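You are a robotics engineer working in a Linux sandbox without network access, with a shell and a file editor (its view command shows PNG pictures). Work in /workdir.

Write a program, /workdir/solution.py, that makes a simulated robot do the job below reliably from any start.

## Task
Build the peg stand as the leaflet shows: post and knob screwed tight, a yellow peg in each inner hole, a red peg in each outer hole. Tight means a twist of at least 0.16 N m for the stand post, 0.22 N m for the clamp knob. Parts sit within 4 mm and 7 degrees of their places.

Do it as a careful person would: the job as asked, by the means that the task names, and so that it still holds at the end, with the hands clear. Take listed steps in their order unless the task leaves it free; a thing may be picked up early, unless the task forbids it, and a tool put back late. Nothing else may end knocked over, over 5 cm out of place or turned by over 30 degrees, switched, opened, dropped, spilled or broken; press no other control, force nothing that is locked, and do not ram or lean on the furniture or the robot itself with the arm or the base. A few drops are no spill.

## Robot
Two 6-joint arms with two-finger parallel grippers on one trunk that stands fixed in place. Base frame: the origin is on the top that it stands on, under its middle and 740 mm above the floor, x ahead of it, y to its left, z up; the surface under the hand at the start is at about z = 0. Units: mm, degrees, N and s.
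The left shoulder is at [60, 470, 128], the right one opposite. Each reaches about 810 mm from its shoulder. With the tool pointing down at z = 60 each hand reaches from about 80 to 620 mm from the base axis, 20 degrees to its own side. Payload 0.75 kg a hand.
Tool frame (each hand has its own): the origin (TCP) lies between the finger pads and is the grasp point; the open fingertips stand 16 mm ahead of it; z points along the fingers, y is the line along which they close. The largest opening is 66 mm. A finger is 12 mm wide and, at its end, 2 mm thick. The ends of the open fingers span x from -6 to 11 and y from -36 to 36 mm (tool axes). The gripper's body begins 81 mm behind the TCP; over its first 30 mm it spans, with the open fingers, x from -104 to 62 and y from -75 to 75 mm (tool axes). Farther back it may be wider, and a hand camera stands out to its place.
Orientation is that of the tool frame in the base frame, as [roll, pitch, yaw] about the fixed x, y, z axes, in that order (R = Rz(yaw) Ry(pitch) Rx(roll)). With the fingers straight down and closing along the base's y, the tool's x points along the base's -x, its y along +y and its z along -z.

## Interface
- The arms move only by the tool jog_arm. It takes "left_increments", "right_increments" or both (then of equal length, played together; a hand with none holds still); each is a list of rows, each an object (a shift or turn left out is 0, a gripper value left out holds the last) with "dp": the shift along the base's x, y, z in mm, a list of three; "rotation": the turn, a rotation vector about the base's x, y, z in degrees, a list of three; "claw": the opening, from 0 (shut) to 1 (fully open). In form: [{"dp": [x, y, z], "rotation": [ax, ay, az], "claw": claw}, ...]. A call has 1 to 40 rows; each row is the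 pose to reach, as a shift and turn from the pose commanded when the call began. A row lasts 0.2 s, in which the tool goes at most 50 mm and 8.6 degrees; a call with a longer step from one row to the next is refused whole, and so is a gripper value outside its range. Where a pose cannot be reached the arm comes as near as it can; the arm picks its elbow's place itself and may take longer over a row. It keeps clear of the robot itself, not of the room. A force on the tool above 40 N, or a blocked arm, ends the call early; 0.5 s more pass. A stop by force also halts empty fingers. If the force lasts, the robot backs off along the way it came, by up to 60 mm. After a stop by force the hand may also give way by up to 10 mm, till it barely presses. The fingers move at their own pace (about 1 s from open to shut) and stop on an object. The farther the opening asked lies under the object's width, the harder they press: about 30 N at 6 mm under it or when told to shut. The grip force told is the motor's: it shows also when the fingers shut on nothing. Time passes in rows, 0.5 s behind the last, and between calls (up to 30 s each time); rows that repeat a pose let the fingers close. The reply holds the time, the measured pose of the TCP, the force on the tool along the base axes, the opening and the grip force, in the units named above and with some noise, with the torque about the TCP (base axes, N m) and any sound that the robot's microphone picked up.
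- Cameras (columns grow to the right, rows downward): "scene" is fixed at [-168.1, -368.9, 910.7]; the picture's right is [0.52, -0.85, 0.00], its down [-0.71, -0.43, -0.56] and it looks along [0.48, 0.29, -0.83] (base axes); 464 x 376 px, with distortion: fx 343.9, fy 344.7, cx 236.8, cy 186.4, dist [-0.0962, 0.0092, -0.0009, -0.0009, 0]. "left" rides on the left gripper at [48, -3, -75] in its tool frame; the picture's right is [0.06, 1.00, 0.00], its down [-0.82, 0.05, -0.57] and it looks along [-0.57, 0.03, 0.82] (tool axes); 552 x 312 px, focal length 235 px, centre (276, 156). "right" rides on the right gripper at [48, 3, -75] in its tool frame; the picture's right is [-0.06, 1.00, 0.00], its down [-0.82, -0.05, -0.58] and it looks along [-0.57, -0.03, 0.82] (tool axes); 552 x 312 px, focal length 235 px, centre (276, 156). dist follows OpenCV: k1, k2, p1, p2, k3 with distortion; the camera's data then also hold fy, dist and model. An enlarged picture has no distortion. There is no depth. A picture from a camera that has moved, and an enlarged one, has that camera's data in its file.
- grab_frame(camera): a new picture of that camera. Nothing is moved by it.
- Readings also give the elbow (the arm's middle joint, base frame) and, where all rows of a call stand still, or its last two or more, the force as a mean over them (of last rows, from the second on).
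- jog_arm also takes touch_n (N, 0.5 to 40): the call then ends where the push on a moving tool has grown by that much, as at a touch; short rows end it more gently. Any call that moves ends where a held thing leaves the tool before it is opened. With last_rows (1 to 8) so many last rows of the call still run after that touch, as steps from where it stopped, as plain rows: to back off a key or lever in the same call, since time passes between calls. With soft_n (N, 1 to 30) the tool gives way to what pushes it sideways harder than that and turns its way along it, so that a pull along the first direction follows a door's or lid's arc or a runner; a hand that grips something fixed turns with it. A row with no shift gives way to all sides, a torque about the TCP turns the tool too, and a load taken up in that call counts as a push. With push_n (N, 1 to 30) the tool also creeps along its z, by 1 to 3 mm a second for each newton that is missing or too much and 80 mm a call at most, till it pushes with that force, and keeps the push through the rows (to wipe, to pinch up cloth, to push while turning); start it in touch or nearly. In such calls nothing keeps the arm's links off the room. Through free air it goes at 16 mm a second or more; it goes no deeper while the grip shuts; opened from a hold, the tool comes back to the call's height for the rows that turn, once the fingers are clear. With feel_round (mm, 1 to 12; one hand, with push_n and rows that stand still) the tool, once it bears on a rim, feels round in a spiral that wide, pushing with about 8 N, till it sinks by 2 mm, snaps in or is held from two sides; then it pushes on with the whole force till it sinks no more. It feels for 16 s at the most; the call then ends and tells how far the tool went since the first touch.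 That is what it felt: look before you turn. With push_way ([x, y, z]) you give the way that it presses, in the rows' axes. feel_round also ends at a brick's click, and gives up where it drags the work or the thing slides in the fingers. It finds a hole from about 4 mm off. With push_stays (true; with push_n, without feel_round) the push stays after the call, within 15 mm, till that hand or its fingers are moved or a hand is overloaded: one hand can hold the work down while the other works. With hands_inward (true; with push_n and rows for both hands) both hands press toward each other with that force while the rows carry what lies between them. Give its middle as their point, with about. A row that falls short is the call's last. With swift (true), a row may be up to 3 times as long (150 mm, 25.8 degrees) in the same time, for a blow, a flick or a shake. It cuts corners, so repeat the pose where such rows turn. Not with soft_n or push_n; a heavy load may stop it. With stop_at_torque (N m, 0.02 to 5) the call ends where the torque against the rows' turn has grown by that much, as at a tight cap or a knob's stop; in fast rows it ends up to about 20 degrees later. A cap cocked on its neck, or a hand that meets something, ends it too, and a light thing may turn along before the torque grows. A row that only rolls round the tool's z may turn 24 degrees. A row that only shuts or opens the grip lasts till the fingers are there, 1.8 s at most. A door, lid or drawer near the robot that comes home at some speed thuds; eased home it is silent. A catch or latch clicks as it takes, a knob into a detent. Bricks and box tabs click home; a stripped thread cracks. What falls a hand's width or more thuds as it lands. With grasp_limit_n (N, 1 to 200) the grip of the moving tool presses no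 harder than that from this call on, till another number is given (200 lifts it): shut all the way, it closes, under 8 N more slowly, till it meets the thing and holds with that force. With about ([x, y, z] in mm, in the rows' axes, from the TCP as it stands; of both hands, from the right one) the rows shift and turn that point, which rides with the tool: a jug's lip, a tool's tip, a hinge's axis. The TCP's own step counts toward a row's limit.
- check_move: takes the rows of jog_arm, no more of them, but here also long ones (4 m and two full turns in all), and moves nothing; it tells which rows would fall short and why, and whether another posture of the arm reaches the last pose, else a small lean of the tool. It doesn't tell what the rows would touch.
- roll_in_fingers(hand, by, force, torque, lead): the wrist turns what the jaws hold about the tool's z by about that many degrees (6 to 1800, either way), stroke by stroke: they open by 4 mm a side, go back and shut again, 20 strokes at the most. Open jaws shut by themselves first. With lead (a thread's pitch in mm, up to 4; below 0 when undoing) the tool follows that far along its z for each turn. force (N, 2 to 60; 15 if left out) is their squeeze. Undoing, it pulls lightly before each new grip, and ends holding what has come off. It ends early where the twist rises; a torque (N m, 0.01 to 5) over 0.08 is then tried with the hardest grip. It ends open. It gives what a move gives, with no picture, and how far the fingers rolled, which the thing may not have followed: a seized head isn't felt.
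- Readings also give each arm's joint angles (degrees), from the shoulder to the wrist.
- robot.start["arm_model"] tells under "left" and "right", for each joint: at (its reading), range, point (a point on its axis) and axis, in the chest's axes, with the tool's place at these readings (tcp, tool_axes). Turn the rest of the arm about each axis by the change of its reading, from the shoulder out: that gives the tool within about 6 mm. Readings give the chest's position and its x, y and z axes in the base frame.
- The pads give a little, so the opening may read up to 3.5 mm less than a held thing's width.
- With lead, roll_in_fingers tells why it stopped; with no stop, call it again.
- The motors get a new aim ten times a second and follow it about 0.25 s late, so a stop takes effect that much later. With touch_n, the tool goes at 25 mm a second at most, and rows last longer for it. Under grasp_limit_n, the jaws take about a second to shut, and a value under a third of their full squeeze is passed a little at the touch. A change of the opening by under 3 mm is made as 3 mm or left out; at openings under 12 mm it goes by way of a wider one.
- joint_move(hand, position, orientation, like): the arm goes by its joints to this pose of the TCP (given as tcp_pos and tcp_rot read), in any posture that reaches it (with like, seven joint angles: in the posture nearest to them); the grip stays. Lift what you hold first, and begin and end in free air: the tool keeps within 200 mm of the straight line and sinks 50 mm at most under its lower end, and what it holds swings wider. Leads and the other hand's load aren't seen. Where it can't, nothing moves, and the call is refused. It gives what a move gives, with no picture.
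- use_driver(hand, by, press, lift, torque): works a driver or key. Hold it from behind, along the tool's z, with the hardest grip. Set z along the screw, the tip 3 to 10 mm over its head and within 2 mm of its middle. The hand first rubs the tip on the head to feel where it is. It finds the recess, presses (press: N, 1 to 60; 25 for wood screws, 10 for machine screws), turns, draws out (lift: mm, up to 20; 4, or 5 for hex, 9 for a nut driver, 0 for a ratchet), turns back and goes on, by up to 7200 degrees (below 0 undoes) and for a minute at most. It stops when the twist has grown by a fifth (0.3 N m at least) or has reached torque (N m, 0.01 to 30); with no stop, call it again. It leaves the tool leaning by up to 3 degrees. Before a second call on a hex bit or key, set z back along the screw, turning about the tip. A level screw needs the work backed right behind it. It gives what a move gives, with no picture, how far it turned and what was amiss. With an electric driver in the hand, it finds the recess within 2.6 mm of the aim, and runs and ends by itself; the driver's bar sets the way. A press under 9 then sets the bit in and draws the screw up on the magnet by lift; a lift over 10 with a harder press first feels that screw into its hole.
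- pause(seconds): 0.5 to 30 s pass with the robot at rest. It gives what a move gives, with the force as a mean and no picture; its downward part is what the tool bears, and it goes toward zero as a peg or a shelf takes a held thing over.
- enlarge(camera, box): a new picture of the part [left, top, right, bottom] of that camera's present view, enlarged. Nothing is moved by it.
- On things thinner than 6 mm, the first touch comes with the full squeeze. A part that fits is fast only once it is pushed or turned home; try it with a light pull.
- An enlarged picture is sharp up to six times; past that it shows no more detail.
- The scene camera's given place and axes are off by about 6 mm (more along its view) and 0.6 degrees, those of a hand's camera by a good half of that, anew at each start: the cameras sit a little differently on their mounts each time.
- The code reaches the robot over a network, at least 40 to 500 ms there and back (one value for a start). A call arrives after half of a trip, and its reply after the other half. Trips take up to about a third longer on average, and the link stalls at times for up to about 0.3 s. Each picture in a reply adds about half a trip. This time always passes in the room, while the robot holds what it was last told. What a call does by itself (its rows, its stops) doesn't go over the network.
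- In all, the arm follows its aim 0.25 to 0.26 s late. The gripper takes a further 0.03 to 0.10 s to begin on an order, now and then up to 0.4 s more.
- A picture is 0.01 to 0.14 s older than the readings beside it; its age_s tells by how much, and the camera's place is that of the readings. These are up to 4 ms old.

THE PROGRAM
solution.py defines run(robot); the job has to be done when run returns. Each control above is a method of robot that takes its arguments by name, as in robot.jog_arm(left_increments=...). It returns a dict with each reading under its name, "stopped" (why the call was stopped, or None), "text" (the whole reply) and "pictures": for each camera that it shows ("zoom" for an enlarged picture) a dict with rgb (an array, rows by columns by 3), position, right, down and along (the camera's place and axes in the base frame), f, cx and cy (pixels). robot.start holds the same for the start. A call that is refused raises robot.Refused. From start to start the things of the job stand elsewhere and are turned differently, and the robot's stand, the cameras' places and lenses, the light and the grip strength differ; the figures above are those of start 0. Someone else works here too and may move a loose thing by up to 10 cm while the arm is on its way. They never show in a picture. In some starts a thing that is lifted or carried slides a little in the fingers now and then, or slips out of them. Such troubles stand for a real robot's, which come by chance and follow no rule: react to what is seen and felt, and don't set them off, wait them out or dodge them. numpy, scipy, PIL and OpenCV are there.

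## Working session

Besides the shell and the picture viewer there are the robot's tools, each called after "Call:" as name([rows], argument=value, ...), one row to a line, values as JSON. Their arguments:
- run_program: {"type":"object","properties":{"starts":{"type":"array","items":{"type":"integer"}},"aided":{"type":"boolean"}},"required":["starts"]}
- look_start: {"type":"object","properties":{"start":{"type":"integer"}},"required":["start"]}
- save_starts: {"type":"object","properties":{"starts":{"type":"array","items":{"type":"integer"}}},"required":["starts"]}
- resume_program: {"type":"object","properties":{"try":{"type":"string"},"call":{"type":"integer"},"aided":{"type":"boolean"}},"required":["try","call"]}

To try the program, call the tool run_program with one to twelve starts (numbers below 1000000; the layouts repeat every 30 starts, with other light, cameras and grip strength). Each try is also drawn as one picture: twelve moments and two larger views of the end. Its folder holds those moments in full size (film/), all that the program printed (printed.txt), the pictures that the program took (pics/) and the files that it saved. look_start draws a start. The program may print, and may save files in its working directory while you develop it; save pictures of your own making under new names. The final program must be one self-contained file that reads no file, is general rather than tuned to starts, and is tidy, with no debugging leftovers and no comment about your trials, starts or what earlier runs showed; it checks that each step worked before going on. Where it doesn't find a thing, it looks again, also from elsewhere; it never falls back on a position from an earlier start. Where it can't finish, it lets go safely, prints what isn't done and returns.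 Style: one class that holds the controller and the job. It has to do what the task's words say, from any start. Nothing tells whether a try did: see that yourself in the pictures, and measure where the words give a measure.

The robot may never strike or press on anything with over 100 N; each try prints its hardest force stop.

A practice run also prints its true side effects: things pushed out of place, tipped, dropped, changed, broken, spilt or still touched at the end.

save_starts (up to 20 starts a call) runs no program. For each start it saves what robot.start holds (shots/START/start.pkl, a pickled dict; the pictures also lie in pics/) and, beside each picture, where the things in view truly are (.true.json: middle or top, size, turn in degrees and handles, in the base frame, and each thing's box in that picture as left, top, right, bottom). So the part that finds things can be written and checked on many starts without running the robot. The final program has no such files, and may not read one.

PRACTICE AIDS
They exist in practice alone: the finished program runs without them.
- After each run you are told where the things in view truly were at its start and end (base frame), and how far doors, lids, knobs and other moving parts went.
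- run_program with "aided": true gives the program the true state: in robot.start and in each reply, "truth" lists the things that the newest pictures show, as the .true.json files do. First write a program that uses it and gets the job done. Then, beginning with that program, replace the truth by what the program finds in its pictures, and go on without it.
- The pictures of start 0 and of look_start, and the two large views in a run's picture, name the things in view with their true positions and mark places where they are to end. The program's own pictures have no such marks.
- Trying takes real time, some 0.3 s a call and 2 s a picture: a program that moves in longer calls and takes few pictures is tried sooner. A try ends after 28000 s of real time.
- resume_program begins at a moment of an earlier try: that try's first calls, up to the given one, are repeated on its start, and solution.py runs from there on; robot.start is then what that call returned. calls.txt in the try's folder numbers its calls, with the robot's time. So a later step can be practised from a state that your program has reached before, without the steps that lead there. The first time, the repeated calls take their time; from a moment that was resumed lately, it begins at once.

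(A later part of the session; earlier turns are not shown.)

View /workdir/v/a.png

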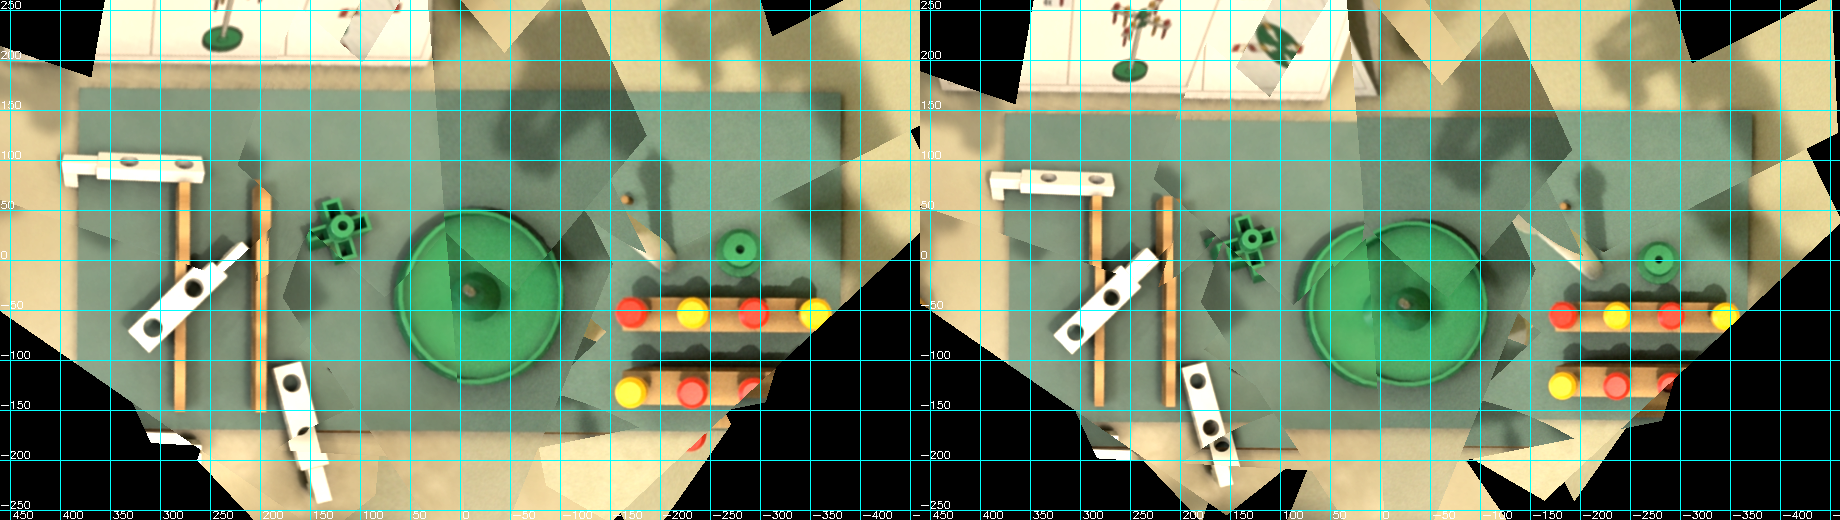

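```bash
cd /workdir && ls && wc -l src/*.py *.py && cat src/a_geo.py src/b_shape.py
```

```text
__pycache__
an1.py
an2.py
an3.py
dev.py
devjob.py
fing.py
geom.py
ident.pkl
ident.py
ident2.py
ident3.py
lay.py
lay2.py
lib.py
mont.py
mt.py
obs.pkl
ortho.py
pics
runs
shapefit.py
shots
solution.py
src
start0
t1.py
t2.py
t3.py
v
  110 src/a_geo.py
  171 src/b_shape.py
  141 src/c_vision.py
  124 src/d_kin.py
  177 src/e_world.py
  259 src/g_job.py
   15 an1.py
   14 an2.py
   23 an3.py
   35 dev.py
   93 devjob.py
   57 fing.py
   55 geom.py
   52 ident.py
   29 ident2.py
   19 ident3.py
   19 lay.py
   17 lay2.py
   11 lib.py
   11 mont.py
   15 mt.py
   16 ortho.py
   59 shapefit.py
   14 solution.py
    6 t1.py
   15 t2.py
   10 t3.py
 1567 total
import functools
import itertools
import math
from types import SimpleNamespace as Record

import cv2
import numpy as np
from scipy import ndimage
from scipy.spatial import ConvexHull, cKDTree
from scipy.spatial.transform import Rotation

X, Y, Z = np.eye(3)
DEG = math.pi / 180


# ---------------------------------------------------------------- rigid motions (mm, radians)

def unit(v):
    v = np.asarray(v, float)
    return v / (np.linalg.norm(v, axis=-1, keepdims=True) + 1e-12)


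def norm(v):
    return float(np.linalg.norm(v))


def turn(vector):
    return cv2.Rodrigues(np.asarray(vector, float))[0]


def turn_vector(R):
    return Rotation.from_matrix(R[:3, :3]).as_rotvec()


def pose(p=(0, 0, 0), R=None):
    T = np.eye(4)
    T[:3, 3] = p
    if R is not None:
        T[:3, :3] = R
    return T


def spin(axis, angle, through=(0, 0, 0)):
    R = turn(np.asarray(axis, float) * angle)
    return pose(through - R @ through, R)


def inverse(T):
    return pose(-T[:3, :3].T @ T[:3, 3], T[:3, :3].T)


def carry(T, points):
    return np.asarray(points, float) @ T[:3, :3].T + T[:3, 3]


def shifted(T, by):
    return pose(T[:3, 3] + by, T[:3, :3])


def nudge(delta):
    return pose(delta[:3], turn(delta[3:]))


def cross_matrix(v):
    return np.array([[0, -v[2], v[1]], [v[2], 0, -v[0]], [-v[1], v[0], 0]])


def adjoint(T):
    A = np.zeros((6, 6))
    A[:3, :3] = A[3:, 3:] = T[:3, :3]
    A[:3, 3:] = cross_matrix(T[:3, 3]) @ T[:3, :3]
    return A


def angle_between(a, b):
    return math.acos(np.clip(unit(a) @ unit(b), -1, 1))


def shortest_turn(a, b):
    axis = np.cross(a, b)
    if norm(axis) < 1e-9:
        axis = np.cross(a, X if abs(unit(a)[0]) < 0.9 else Y)
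    return turn(unit(axis) * angle_between(a, b))


def bearing(v):
    return math.atan2(v[1], v[0])


def wrap(angle, period=2 * math.pi):
    return (angle + period / 2) % period - period / 2


def spread(mm, degrees):
    """Standard deviations of a pose: three shifts, then three turns."""
    return np.r_[np.broadcast_to(mm, 3), np.broadcast_to(degrees, 3) * DEG].astype(float)


def between(A, B, share):
    return pose(A[:3, 3] + share * (B[:3, 3] - A[:3, 3]), turn(share * turn_vector(B @ inverse(A))) @ A[:3, :3])


def gap_between(A, B):
    """How far two poses are apart: distance and angle."""
    return norm(B[:3, 3] - A[:3, 3]), norm(turn_vector(B @ inverse(A)))


def pointing(azimuth, tilt=0.0, roll=0.0):
    """A tool's axes: fingers down, then swung up by tilt toward the azimuth, and rolled about themselves."""
    return turn(Z * azimuth) @ turn(-Y * tilt) @ np.diag([-1.0, 1.0, -1.0]) @ turn(Z * roll)


# ---------------------------------------------------------------- solid models

def block(x0, x1, y0, y1, z0, z1):
    return np.array(list(itertools.product((x0, x1), (y0, y1), (z0, z1))), float)


def ring(radius, z, count, centre=(0, 0)):
    a = np.arange(count) * 2 * math.pi / count
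    return np.c_[centre[0] + radius * np.cos(a), centre[1] + radius * np.sin(a), np.full(count, float(z))]


def faces(corners):
    """The planes n.p + d <= 0 that bound the convex hull of these points."""
    planes = ConvexHull(corners).equations
    return planes[np.unique(planes.round(4), axis=0, return_index=True)[1]]


def stack_faces(solids):
    planes = [faces(s) for s in solids]
    most = max(map(len, planes))
    return np.array([np.vstack([p, np.repeat(p[:1], most - len(p), 0)]) for p in planes], np.float32)


def clearance(planes, points):
    """How far each point lies outside the nearest solid (a lower bound; negative inside)."""
    points = np.asarray(points, np.float32)
    return (planes[..., :3] @ points.T + planes[..., 3:]).max(1).min(0)


def ray_entry(planes, eye, points, shrink=0.0):
    """Where the rays from eye (0) through points (1) first enter a solid; inf where they miss."""
    slope = planes[..., :3] @ np.asarray(points - eye, np.float32).T
    slope[slope == 0] = 1e-9
    t = -(planes[..., :3] @ np.asarray(eye, np.float32) + planes[..., 3] + np.float32(shrink))[..., None] / slope
    enter = np.where(slope < 0, t, -np.inf).max(1)
    leave = np.where(slope > 0, t, np.inf).min(1)
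    return np.where((enter < leave) & (leave > 0), enter, np.inf).min(0)


def block_edges(blocks, pockets):
    """Points and directions along the real creases of a union of blocks less pockets."""
    solid = stack_faces(blocks)
    hollow = stack_faces(pockets) if pockets else None
    points, ways = [], []
    for corners in blocks + pockets:
        for i, j in itertools.combinations(range(8), 2):
            if i ^ j not in (1, 2, 4):
                continue
            a, b = corners[i], corners[j]
            count = max(2, int(norm(b - a)))
            p = a + np.outer((np.arange(count) + 0.5) / count, b - a)
            u, v = (unit(corners[i ^ bit] - a) for bit in (1, 2, 4) if bit != i ^ j)
            filled = 0
            for su, sv in itertools.product((-0.05, 0.05), repeat=2):
                probe = p + su * u + sv * v
                inside = clearance(solid, probe) < 0
                filled = filled + (inside if hollow is None else inside & (clearance(hollow, probe) > 0))
            points.append(p[filled % 2 == 1])
            ways.append(np.tile(unit(b - a), (len(points[-1]), 1)))
    return points, ways


def skin(solids, step):
    """Points all over the surfaces of convex solids, about a step apart."""
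    points = []
    for corners in solids:
        for triangle in corners[ConvexHull(corners).simplices]:
            count = 1 + int(np.linalg.norm(triangle - np.roll(triangle, 1, 0), axis=1).max() / (0.7 * step))
            weights = np.array([(i, j, count - i - j) for i in range(count + 1) for j in range(count + 1 - i)])
            points.append(weights @ triangle / count)
    points = np.vstack([*solids, *points])
    return points[np.unique((points / step).round(), axis=0, return_index=True)[1]]


def shape(tint, profile=(), blocks=(), pockets=(), circles=()):
    """A part as blocks, a turned profile of (radius, z) about its z axis, and marked circles."""
    blocks, pockets = list(blocks), list(pockets)
    drums = [(a, b) for a, b in zip(profile, profile[1:]) if b[1] > a[1]]
    points, ways = block_edges(blocks, pockets) if blocks else ([], [])
    for radius, z, *centre in [*profile, *circles]:
        centre = np.array(centre or (0, 0))
        points.append(ring(radius, z, max(12, int(6.3 * radius)), centre))
        ways.append(unit(np.cross(Z, points[-1] - [*centre, z])))
    solids = blocks + [np.vstack([ring(*a, 20), ring(*b, 20)]) for a, b in drums]
    corners, points = np.vstack(solids), np.vstack(points)
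    return Record(tint=np.array(tint, np.float32), drums=drums, points=points, ways=np.vstack(ways),
                  solids=solids, planes=stack_faces(solids), corners=corners,
                  middle=(corners.min(0) + corners.max(0)) / 2, radius=norm(np.ptp(corners, axis=0)) / 2)


GREEN, WHITE, RED, YELLOW, BLACK = (-1, 1, 0), (0.2, 0.3, 0.5), (1, -1, 0), (0.5, 0.5, -1), (-0.33,) * 3
QUARTERS = [spin(Z, k * math.pi / 2) for k in range(4)]
PEG_PROFILE = [(5, 0), (7, 5), (7, 42.4), (8.25, 42.4), (8.25, 48.3), (12.5, 61.6), (12.5, 72.2), (9.2, 76)]
SHAPES = {
    "foot": shape(GREEN, [(85, 0), (85, 12), (24, 12), (12, 26), (3.6, 26), (3.6, 40)],
                  circles=[(85, 21.7), (81, 21.7)]),
    "post": shape(WHITE, [(11, 0), (11, 192), (16, 198), (16, 200), (3, 200), (3, 245), (2.2, 246)]),
    "hub": shape(GREEN, [(10.4, 21.6), (10.4, 34)], circles=[(4.4, 34), (4.4, 0)],
                 blocks=[carry(Q, block(-29, 29, -8.5, 8.5, 0, 22)) for Q in QUARTERS[:2]],
                 pockets=[carry(Q, block(11.8, 25.4, -5.4, 5.4, 4, 22)) for Q in QUARTERS]),
    "knob": shape(GREEN, [(24.2, 0.2), (24.2, 4.1), (15.9, 4.1), (15.9, 19.6)], circles=[(4.2, 19.6), (4.2, 0.2)]),
    "arm": shape(WHITE, circles=[(8.9, z, x, 0) for z in (-0.3, -11.6) for x in (63, 115)],
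                 blocks=[block(33, 133, -13.5, 13.5, -11.6, -0.3), block(0, 33, -7.4, 7.4, -11.6, -0.3),
                         block(0, 12.9, -5.1, 5.1, -29.6, -11.6)]),
    "red": shape(RED, PEG_PROFILE),
    "yellow": shape(YELLOW, PEG_PROFILE),
}
for _model in SHAPES.values():
    _model.skin = np.vstack([skin(_model.solids, max(5.0, _model.radius / 16)), _model.points[::5]])

PALM = [block(-36, 36, -75, 75, -135, -81), block(-104, -36, -28, 28, -135, -81), block(30, 62, -16, 16, -112, -66),
        block(-36, 36, -36, 36, -235, -135)]
HAND_MIDDLE, HAND_RADIUS = -105 * Z, 140.0
FOREARM_BLOCK = block(-36, 36, -36, 36, -20, 300)
FOREARM_FACES, FOREARM_SKIN = stack_faces([FOREARM_BLOCK]), skin([FOREARM_BLOCK], 15.0)
TRUNK = [np.vstack([ring(45, 0, 12), ring(45, 500, 12, (-60, 0))]),
         *(np.vstack([ring(95, 0, 12, (60, y)), ring(70, 170, 12, (60, y))]) for y in (-470, 470))]
MAT_TOP, CELL = 8.0, 30.0

# The workplace in the frame of the mat: what is fixed on the mat, what stands round it, and the walls.
MAT_SIZE, TABLE_SIZE = np.array([170.0, 380.0]), np.array([410.0, 680.0])
RAILS = [block(-150, 70, y - 5, y + 5, 8, 30) for y in (200, 280)]
RACKS = [block(x - 14, x + 14, -359, -169, 8, 50) for x in (-57.5, -122.5)]
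CHOCK = block(55, 65, -170, -160, 8, 24)
LEAFLET = np.array([(x, y, z) for x, z in ((185, 0), (245, 285), (400, 285), (400, 0)) for y in (-10, 420)], float)
CLOTH = block(-140, 90, 440, 650, 0, 120)
FITTINGS = [*RAILS, *RACKS, CHOCK]
ELBOW_RADIUS = 55.0


def taper(opening, side, sections):
    """A piece of one finger in the tool's frame, from its cross sections {z: (x range, y range past the opening)}."""
    return np.array([[sections[z][0][i], side * (opening / 2 + sections[z][1][j]), z]
                     for i in (0, 1) for j in (0, 1) for z in sections])


@functools.lru_cache(maxsize=None)
def gripper(opening):
    """The model of a hand at this opening; the edges that it shows are those of its fingertips."""
    tip, middle, root = ((-3.0, 7.0), (-0.1, 1.55)), ((-24, 19), (5.8, 28.5)), ((-28, 26), (3, 40))
    fingers = [taper(opening, side, {-44: middle, 16: tip}) for side in (1, -1)]
    model = shape(BLACK, blocks=fingers)
    shown = model.points[:, 2] > -25
    model.points, model.ways = model.points[shown], model.ways[shown]
    fingers += [taper(opening, side, {-81: root, -42: (middle[0], root[1])}) for side in (1, -1)]
    model.fingers, model.body = stack_faces(fingers), stack_faces(fingers + PALM)
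    model.outline = np.vstack(fingers + PALM)
    return model


@functools.lru_cache(maxsize=None)
def gripper_skin(opening):
    return skin(list(gripper(opening).outline.reshape(-1, 8, 3)), 10.0)


def cloud(points):
    """Points sorted into cells, so that the far ones can be passed over."""
    cells = np.floor(points / CELL).astype(int)
    _, first, cell = np.unique(cells @ [1, 1000, 1000000], return_index=True, return_inverse=True)
    return Record(points=points, cell=cell, centres=(cells[first] + 0.5) * CELL)


def gap_to(planes, T, obstacles, limit):
    """The clearance, up to a limit, between solids at T and a cloud."""
    back = inverse(T)
    near = clearance(planes, carry(back, obstacles.centres)) < limit + 0.87 * CELL
    if not near.any():
        return limit
    return min(limit, float(clearance(planes, carry(back, obstacles.points[near[obstacles.cell]])).min()))
```

```bash
cd /workdir && cat src/c_vision.py src/d_kin.py
```

```text
# ---------------------------------------------------------------- pictures and edges

def make_view(picture):
    R = np.c_[picture["right"], picture["down"], picture["along"]].astype(float)
    u, _, vt = np.linalg.svd(R)
    rgb = cv2.GaussianBlur(np.asarray(picture["rgb"], np.float32), (0, 0), 0.8)
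    return Record(rgb=rgb, f=float(picture["f"]), centre=np.array([picture["cx"], picture["cy"]]) - 0.5,
                  size=np.array(rgb.shape[1::-1]), told=pose(picture["position"], u @ vt))


def project(view, points):
    """Pixels of points given in the camera's frame."""
    return points[..., :2] / np.maximum(points[..., 2:], 1e-3) * view.f + view.centre


def sight_lines(view, pixels):
    pixels = np.asarray(pixels, float)
    return np.concatenate([(pixels - view.centre) / view.f, np.ones(pixels.shape[:-1] + (1,))], -1)


def sample(image, pixels):
    flat = np.asarray(pixels, np.float32).reshape(len(pixels), -1, 2)
    values = cv2.remap(image, flat, None, cv2.INTER_LINEAR, borderMode=cv2.BORDER_REPLICATE)
    return values.reshape(pixels.shape[:-1] + image.shape[2:])


def contour_lines(model, eye):
    """Points and directions along the lines where the turned surfaces curve out of sight."""
    points, ways = [], []
    off_axis = math.hypot(eye[0], eye[1])
    for (r0, z0), (r1, z1) in model.drums:
        radius = r0 + (r1 - r0) * (eye[2] - z0) / (z1 - z0)
        if abs(radius) >= off_axis:
            continue
        for side in (-1, 1):
            a = bearing(eye) + side * math.acos(radius / off_axis)
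            p0, p1 = (np.array([r * math.cos(a), r * math.sin(a), z]) for r, z in ((r0, z0), (r1, z1)))
            count = max(1, int(norm(p1 - p0)))
            points.append(p0 + np.outer((np.arange(count) + 0.5) / count, p1 - p0))
            ways.append(np.tile(unit(p1 - p0), (count, 1)))
    return points, ways


def visible_edges(view, model, T, screens=(), most=260):
    """The edge points of a model at T (in the camera's frame) that no (planes, pose) of screens hides."""
    eye = inverse(T)[:3, 3]
    points, ways = contour_lines(model, eye)
    points, ways = np.vstack([model.points, *points]), np.vstack([model.ways, *ways])
    seen = carry(T, points)
    pixels = project(view, seen)
    along = project(view, seen + 0.1 * ways @ T[:3, :3].T) - pixels
    stretch = np.linalg.norm(along, axis=1) * 10
    keep = (seen[:, 2] > 15) & (pixels > 3).all(1) & (pixels < view.size - 4).all(1)
    keep &= stretch > 0.15 * view.f / np.maximum(seen[:, 2], 1)
    length = np.cumsum(np.where(keep, stretch, 0))
    keep &= np.diff(length // max(2.5, length[-1] / (2 * most)), prepend=0) > 0
    index = np.flatnonzero(keep)
    if len(index):
        index = index[ray_entry(model.planes, eye, points[index], 0.25) > 1]
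    normals = unit(along[index][:, ::-1] * [1, -1])
    whole = len(index)
    for planes, S in screens:
        if len(index):
            to_screen = inverse(S)
            free = ray_entry(planes, to_screen[:3, 3], carry(to_screen, seen[index]), -0.6) > 1 - 2.0 / seen[index, 2]
            index, normals = index[free], normals[free]
    if len(index) < 6:
        return None
    scale = view.f / seen[index, 2]
    aside = normals * np.maximum(1.5, 0.6 * scale)[:, None]
    covered = [np.isfinite(ray_entry(model.planes, eye, carry(inverse(T), sight_lines(view, pixels[index] + s * aside))))
               for s in (-1, 1)]
    normals[covered[1] & ~covered[0]] *= -1
    return Record(points=points[index], pixels=pixels[index], normals=normals, outer=covered[0] != covered[1],
                  scale=scale, share=len(index) / whole, tint=model.tint)


def edge_strength(edges, step, level):
    """How much a colour step across each edge point looks like the part's edge (0 to 1)."""
    change = step / (level + 25)
    grey = change.mean(-1, keepdims=True)
    size = np.sqrt(grey[..., 0] ** 2 + 2 * ((change - grey) ** 2).sum(-1))
    shape_ = (-1,) + (1,) * (size.ndim - 1)
    wrong_way = edges.outer.reshape(shape_) & (change @ edges.tint > 0.15 * size)
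    return size, size ** 2 / (size ** 2 + 0.05 ** 2) * np.where(wrong_way, 0.25, 1.0)


def trace_edges(view, edges, reach, slide=(0, 0)):
    """Looks across each edge point for up to three colour steps within reach (pixels)."""
    offsets = np.arange(-reach - 3, reach + 4)
    tangents = edges.normals[:, ::-1] * [1, -1]
    base = edges.pixels + slide
    grid = (base[:, None, None] + offsets[:, None, None] * edges.normals[:, None, None]
            + np.array([-1.5, 0, 1.5])[:, None] * tangents[:, None, None])
    line = sample(view.rgb, grid).mean(2)
    step = line[:, 2:] - line[:, :-2]
    size, strength = edge_strength(edges, step, ndimage.uniform_filter1d(line, 7, axis=1)[:, 1:-1])
    raw = np.linalg.norm(step, axis=-1)
    left, mid, right = raw[:, :-2], raw[:, 1:-1], raw[:, 2:]
    place = offsets[2:-2] + np.clip(0.5 * (left - right) / np.minimum(left - 2 * mid + right, -1e-6), -0.6, 0.6)
    strength = np.where((mid >= left) & (mid > right), strength[:, 1:-1], 0)
    best = np.argsort(-strength * (1 + size[:, 1:-1]) / (1 + (place / reach) ** 2), axis=1)[:, :3]
    edges.found = (base * edges.normals).sum(1)[:, None] + np.take_along_axis(place, best, 1)
    edges.weight = np.take_along_axis(strength, best, 1)


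def best_slide(view, edge_sets, covariance):
    """The shift in the picture, within its likely range, at which the edges fit best."""
    reach = np.clip(3 * np.sqrt(np.diag(covariance)), 3, 70)
    stride = max(1.0, reach.max() / 20)
    shifts = np.stack(np.meshgrid(*(np.arange(-r, r + 0.1, stride) for r in reach)), -1).reshape(-1, 2)
    soft = cv2.GaussianBlur(view.rgb, (0, 0), 0.6 * stride + 0.4)
    score, count = 0, 0
    for edges in edge_sets:
        every = slice(None, None, 1 + len(edges.pixels) * len(edge_sets) // 160)
        few = Record(outer=edges.outer[every], tint=edges.tint)
        grid = edges.pixels[every, None] + shifts
        aside = edges.normals[every, None] * (0.7 * stride + 0.8)
        beyond, within = sample(soft, grid + aside), sample(soft, grid - aside)
        size = edge_strength(few, beyond - within, (beyond + within) / 2)
        gain = size[1] * size[0] / (size[0] + 0.12) * np.where(few.outer, 1.0, 0.6)[:, None]
        score, count = score + gain.sum(0), count + len(gain)
    distance = np.einsum("ni,ij,nj->n", shifts, np.linalg.inv(covariance + np.eye(2)), shifts)
    return shifts[np.argmax(score / count * np.exp(-distance / 60))]


def edge_equations(view, edges, T, blur):
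    """Normal equations for a small motion of the part in the camera's frame, and the share of edges that fit."""
    seen = carry(T, edges.points)
    miss = edges.found - (project(view, seen) * edges.normals).sum(1)[:, None]
    width = np.hypot(blur, 0.2 * edges.scale)
    odds = edges.weight * np.exp(-0.5 * (miss / width[:, None]) ** 2)
    trust = odds.sum(1) / (odds.sum(1) + 0.12)
    miss = (odds * miss).sum(1) / (odds.sum(1) + 1e-9)
    push = np.c_[edges.normals, -(edges.normals * seen[:, :2]).sum(1) / seen[:, 2]] * (view.f / seen[:, 2:])
    rows = np.c_[push, np.cross(seen, push)]
    weight = trust * min(1.0, 40 / len(miss)) / ((0.5 * blur) ** 2 + (0.12 * edges.scale) ** 2)
    edges.trust, edges.miss = trust, miss
    return (rows.T * weight) @ rows, rows.T @ (weight * miss), float(trust.mean())


# ---------------------------------------------------------------- the arms

HANDS = ("left", "right")
SHOULDER = {"left": np.array([60.0, 470.0, 128.0]), "right": np.array([60.0, -470.0, 128.0])}
MIRROR = {"left": np.array([-1, 1, 1, -1, 1, -1]), "right": np.ones(6)}
UPPER_ARM, FOREARM, HAND_LENGTH = np.array([59.55, 0.0, 300.0]), 300.0, 199.7
JOINT_RANGE = np.array([[-172, 172], [-101, 68], [20, 175], [-172, 172], [-103, 124], [-172, 172]]) * DEG
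FRICTION = np.array([0.36, 0.55, 0.45, 0.18, 0.12, 0.36]) * DEG  # how far a moving joint trails its command
GIVE = np.array([0.6, 0.15, 0.14, 0.9, 0.55, 0]) * DEG  # how far a joint gives for each N m
# What the readings don't know: joint offsets, flex for each N m, the base's pose, and a rest that changes on the way.
ARM_ERRORS = np.r_[np.array([2, 1.5, 2, 4, 3, 2, 0.08, 0.2, 0.4, 0.4]) * DEG, spread((6, 4, 2), (0.3, 0.5, 0.3)),
                   spread(0.7, 0.12)]
LEVERS = np.array([450, 450, 350, 170, 200, 90])  # about how far (mm) the hand sweeps for a radian of each joint
TRAVEL_ROOM = 22.0


def other_hand(hand):
    return HANDS[1 - HANDS.index(hand)]


def chain(hand, q):
    """For joint angles q: the tool's pose, a point on each joint's axis, and the axes."""
    R, p = np.eye(3), SHOULDER[hand]
    points, axes = [], []
    for angle, axis, link in zip(q, (Z, Y, Y, Z, Y, Z), (0 * Z, UPPER_ARM, FOREARM * Z, 0 * Z, 0 * Z, HAND_LENGTH * Z)):
        points.append(p)
        axes.append(R @ axis)
        R = R @ turn(axis * angle)
        p = p + R @ link
    return pose(p, R), np.array(points), np.array(axes)


def forearm_pose(hand, q):
    _, points, axes = chain(hand, q)
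    return pose(points[2], np.c_[np.cross(axes[2], axes[3]), axes[2], axes[3]])


def postures(hand, T):
    """The joint angles (elbow up; both ways of the wrist) that give the tool this pose, in or out of range."""
    wrist = T[:3, 3] - HAND_LENGTH * T[:3, 2] - SHOULDER[hand]
    upper, span = norm(UPPER_ARM), norm(wrist)
    bend = (span ** 2 - upper ** 2 - FOREARM ** 2) / (2 * upper * FOREARM)
    if abs(bend) > 1:
        return []
    bend = math.acos(bend)
    kink = math.atan2(UPPER_ARM[0], UPPER_ARM[2])
    lean = (math.atan2(math.hypot(*wrist[:2]), wrist[2])
            - math.atan2(FOREARM * math.sin(bend), upper + FOREARM * math.cos(bend)))
    waist = bearing(wrist)
    R = (turn(Z * waist) @ turn(Y * (lean + bend))).T @ T[:3, :3]
    return [np.array([waist, lean - kink, bend + kink, math.atan2(s * R[1, 2], s * R[0, 2]),
                      s * math.acos(np.clip(R[2, 2], -1, 1)), math.atan2(s * R[2, 1], -s * R[2, 0])]) for s in (1, -1)]


def gravity_moments(tool, points, axes):
    """The moment (N m) of the arm's own weight about each joint."""
    centres = np.array([(points[1] + points[2]) / 2, (points[2] + points[3]) / 2, carry(tool, [-8, 0, -115])])
    masses = np.array([0.8, 0.75, 0.9]) * (np.arange(6)[:, None] <= [1, 2, 5])
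    levers = masses @ centres - masses.sum(1)[:, None] * points
    return (axes[:, 1] * levers[:, 0] - axes[:, 0] * levers[:, 1]) * 9.81e-3


def joint_command(hand, q, lag):
    """The pose to command so that the joints come to rest at q, each trailing by lag."""
    return chain(hand, q + lag - GIVE * gravity_moments(*chain(hand, q)))[0]


def strain(hand, q, force):
    """By how much the joints' commands must lead for the tool to press with this force."""
    tool, points, axes = chain(hand, q)
    return GIVE * (np.cross(axes, tool[:3, 3] - points) @ force) / 1000


def sharpen(hand, q, told):
    """Joint readings made finer with the reading of the tool's pose."""
    tool, points, axes = chain(hand, q)
    per_mm = 0.3 * DEG
    rows = np.vstack([np.cross(axes, tool[:3, 3] - points).T * per_mm, axes.T, np.eye(6)])
    miss = np.r_[(told[:3, 3] - tool[:3, 3]) * per_mm, turn_vector(told @ inverse(tool)), np.zeros(6)]
    return q + np.linalg.lstsq(rows, miss, rcond=None)[0]


def joint_effects(hand, q):
    return np.c_[np.eye(6), np.diag(gravity_moments(*chain(hand, q)))[:, 1:5]]


def true_tool(arm, errors, q=None):
    """The tool's true pose at the readings q, and the twists by which the arm's errors move it."""
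    effects = arm.effects if q is None else joint_effects(arm.hand, q)
    tool, points, axes = chain(arm.hand, (arm.q if q is None else q) + effects @ errors[:10])
    shoulder = pose(SHOULDER[arm.hand])
    T = shoulder @ nudge(errors[10:16]) @ inverse(shoulder) @ tool @ arm.residue
    T = pose(T[:3, 3] + errors[16:19], turn(errors[19:]) @ T[:3, :3])
    return T, np.c_[np.vstack([np.cross(points, axes).T, axes.T]) @ effects, adjoint(shoulder), adjoint(pose(T[:3, 3]))]


def reach(arm, T, near=None, margin=0.0):
    """The readings, nearest to near first, at which the tool is truly at T with each joint margin inside its range."""
    near = arm.q if near is None else near
    shoulder = pose(SHOULDER[arm.hand])
    T = pose(T[:3, 3] - arm.errors[16:19], turn(-arm.errors[19:]) @ T[:3, :3])
    T = shoulder @ inverse(nudge(arm.errors[10:16])) @ inverse(shoulder) @ T @ inverse(arm.residue)
    found = []
    for q in postures(arm.hand, T):
        q = wrap(q - joint_effects(arm.hand, q) @ arm.errors[:10])
        if (q > JOINT_RANGE[:, 0] + margin).all() and (q < JOINT_RANGE[:, 1] - margin).all():
            found.append(q)
    return sorted(found, key=lambda q: norm(q - near))


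def edge_toward(arm, T, start):
    """Readings close to start at which the tool is as nearly at T as can be, and by how much (mm) it misses."""
    q, weights = start, np.r_[np.ones(3), np.full(3, 100.0)]
    for _ in range(5):
        tool, twists = true_tool(arm, arm.errors, q)
        rows = weights[:, None] * (adjoint(pose(-tool[:3, 3])) @ twists[:, :6])
        miss = weights * np.r_[T[:3, 3] - tool[:3, 3], turn_vector(T @ inverse(tool))]
        step = np.linalg.solve(rows.T @ rows + 4 * np.eye(6), rows.T @ miss + 4 * (start - q))
        q = np.clip(q + step.clip(-0.3, 0.3), *(JOINT_RANGE + [-2 * DEG, 2 * DEG]).T)
        if np.abs(step).max() < 1e-4:
            break
    return q, norm(miss)
```

```bash
cd /workdir && cat src/e_world.py
```

```text
# ---------------------------------------------------------------- the estimate of where everything is
# A tree of frames (hands, cameras, parts) with one covariance over all their errors.

def reserve(world, sd):
    at = slice(len(world.cov), len(world.cov) + len(sd))
    world.cov = np.pad(world.cov, (0, len(sd)))
    world.cov[at, at] = np.diag(np.square(sd))
    return at


def put(world, name, parent, T, sd, model=None):
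    """Starts the estimate of a frame afresh at T in its parent's frame; sd is in its own axes."""
    node = world.nodes.get(name)
    if node is None:
        node = world.nodes[name] = Record(at=reserve(world, sd), model=model, hand=None)
    node.parent, node.T = parent, T
    world.cov[node.at], world.cov[:, node.at] = 0, 0
    world.cov[node.at, node.at] = np.diag(np.square(sd))
    return node


def locate(world, name, delta=None, known=None):
    """A frame's pose with the errors delta, and how a change of these moves it (as a twist in the base frame)."""
    size = len(world.cov)
    if name is None:
        return np.eye(4), np.zeros((6, size))
    if known is not None and name in known:
        return known[name]
    node = world.nodes[name]
    own = np.zeros(node.at.stop - node.at.start) if delta is None else delta[node.at]
    if node.hand:
        G = np.zeros((6, size))
        T, G[:, node.at] = true_tool(node, node.errors + own)
    else:
        above, G = locate(world, node.parent, delta, known)
        T, G = above @ node.T @ nudge(own), G.copy()
        G[:, node.at] += adjoint(T)
    if known is not None:
        known[name] = T, G
    return T, G


def where(world, name, within=None):
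    T = locate(world, name)[0]
    return T if within is None else inverse(locate(world, within)[0]) @ T


def fade(world, arm, travel):
    """Forgets that part of an arm's error which changes as its joints travel."""
    at, kept = slice(arm.at.stop - 6, arm.at.stop), math.exp(-travel / (50 * DEG))
    arm.errors[-6:] *= kept
    world.cov[at] *= kept
    world.cov[:, at] *= kept
    world.cov[at, at] += np.diag(ARM_ERRORS[-6:] ** 2) * (1 - kept ** 2)


def loosen(world, name, sd, frame=None):
    """Admits that a frame may have moved by sd: in the given frame, else about its middle in the base's axes."""
    node, T = world.nodes[name], where(world, name)
    A = adjoint(inverse(T) @ (pose(carry(T, node.model.middle)) if frame is None else frame))
    world.cov[node.at, node.at] += (A * np.square(sd)) @ A.T


def hand_over(world, name, parent):
    """Lets a frame ride on another parent from now on, keeping what is known of it."""
    node = world.nodes[name]
    (T, G), (above, G_above) = locate(world, name), locate(world, parent)
    change = np.eye(len(world.cov))
    change[node.at] = adjoint(inverse(T)) @ (G - G_above)
    world.cov = change @ world.cov @ change.T
    node.parent, node.T = parent, inverse(above) @ T


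def doubt(world, name, within, point=(0, 0, 0)):
    """The covariance of a frame's point and turn against another frame, in the base's axes."""
    T, G = locate(world, name)
    J = adjoint(pose(-carry(T, point))) @ (G - locate(world, within)[1])
    return J @ world.cov @ J.T


def absorb(world, delta, cov):
    world.cov = (cov + cov.T) / 2
    for node in world.nodes.values():
        if node.hand:
            node.errors = node.errors + delta[node.at]
        else:
            node.T = node.T @ nudge(delta[node.at])


def correct(world, rows, misses, sd):
    """One linear measurement: rows @ errors = misses, within sd."""
    gain = world.cov @ rows.T @ np.linalg.inv(rows @ world.cov @ rows.T + np.diag(np.square(sd)))
    absorb(world, gain @ misses, world.cov - gain @ rows @ world.cov)


def relative(world, sight, delta, known):
    """A sighted part's pose in the camera's frame, and how the errors move it there."""
    (C, G_camera), (T, G) = (locate(world, n, delta, known) for n in (sight.view.camera, sight.name))
    return inverse(C) @ T, adjoint(inverse(C)) @ (G - G_camera)


def find_edges(world, sight, delta, known, screens):
    T, J = relative(world, sight, delta, known)
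    to_camera = inverse(known[sight.view.camera][0])
    model = world.nodes[sight.name].model
    middle = carry(T, model.middle)
    near = []
    for owner, planes, centre, radius in screens:
        if owner != sight.name:
            S = to_camera @ locate(world, owner, delta, known)[0]
            centre = carry(S, centre)
            foot = middle * np.clip(centre @ middle / (middle @ middle), 0, 1)
            if norm(centre - foot) < radius + model.radius * norm(foot) / norm(middle):
                near.append((planes, S))
    sight.edges = visible_edges(sight.view, model, T, near)
    return T, J


def pixel_doubt(sight, T, J, cov):
    seen = carry(T, sight.edges.points.mean(0))
    push = np.c_[np.eye(2), -seen[:2] / seen[2]] * sight.view.f / seen[2]
    rows = np.c_[push, np.cross(seen, push)] @ J
    return rows, rows @ cov @ rows.T


def rough_fit(world, sights, screens):
    """Slides each part into its place in the picture, the least doubtful first."""
    delta, cov, waiting = np.zeros(len(world.cov)), world.cov, []
    known = {}
    for sight in sights:
        T, J = find_edges(world, sight, delta, known, screens)
        if sight.edges is not None:
            sight.doubt = math.sqrt(np.trace(pixel_doubt(sight, T, J, cov)[1]))
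            waiting.append((sight.doubt / (np.ptp(sight.edges.pixels, axis=0).min() + 5) / sight.edges.share, sight))
    waiting = [sight for _, sight in sorted(waiting, key=lambda pair: pair[0])]
    for sight in waiting:
        if sight.doubt < 2.5:
            continue
        T, J = find_edges(world, sight, delta, {}, screens)
        if sight.edges is None:
            continue
        rows, flat = pixel_doubt(sight, T, J, cov)
        if np.trace(flat) > 2.5 ** 2:
            normals = sight.edges.normals
            noise = 2.0 ** 2 * np.linalg.inv(normals.T @ normals / len(normals) + 1e-3 * np.eye(2))
            gain = cov @ rows.T @ np.linalg.inv(flat + noise)
            delta, cov = delta + gain @ best_slide(sight.view, [sight.edges], flat), cov - gain @ rows @ cov
    return delta, waiting


def fit(world, sights, screens, least=0.55):
    """Fits the parts' edges in the pictures. Gives the errors, their covariance and how surprising they are."""
    delta, sights = rough_fit(world, sights, screens)
    size = len(world.cov)
    information, pull = np.zeros((size, size)), np.zeros(size)
    for reach, blurs, floor in ((9, (4.5, 3.2, 2.3), 0), (6, (2.2, 1.7, 1.3), 0), (4, (1.2, 1.0), 0.8 * least),
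                                (3, (0.9, 0.9), least)):
        known = {}
        for sight in sights:
            find_edges(world, sight, delta, known, screens)
            sight.quality = 0.0
        sights = [s for s in sights if s.edges is not None]
        for sight in sights:
            trace_edges(sight.view, sight.edges, reach)
        for blur in blurs:
            information, pull, known = np.zeros((size, size)), np.zeros(size), {}
            for sight in sights:
                T, J = relative(world, sight, delta, known)
                H, g, sight.quality = edge_equations(sight.view, sight.edges, T, blur)
                if sight.quality >= floor:
                    information += J.T @ H @ J
                    pull += J.T @ g
            pull = np.linalg.solve(np.eye(size) + information @ world.cov, pull + information @ delta)
            delta = world.cov @ pull
    return delta, np.linalg.solve(np.eye(size) + world.cov @ information, world.cov), float(delta @ pull)
```

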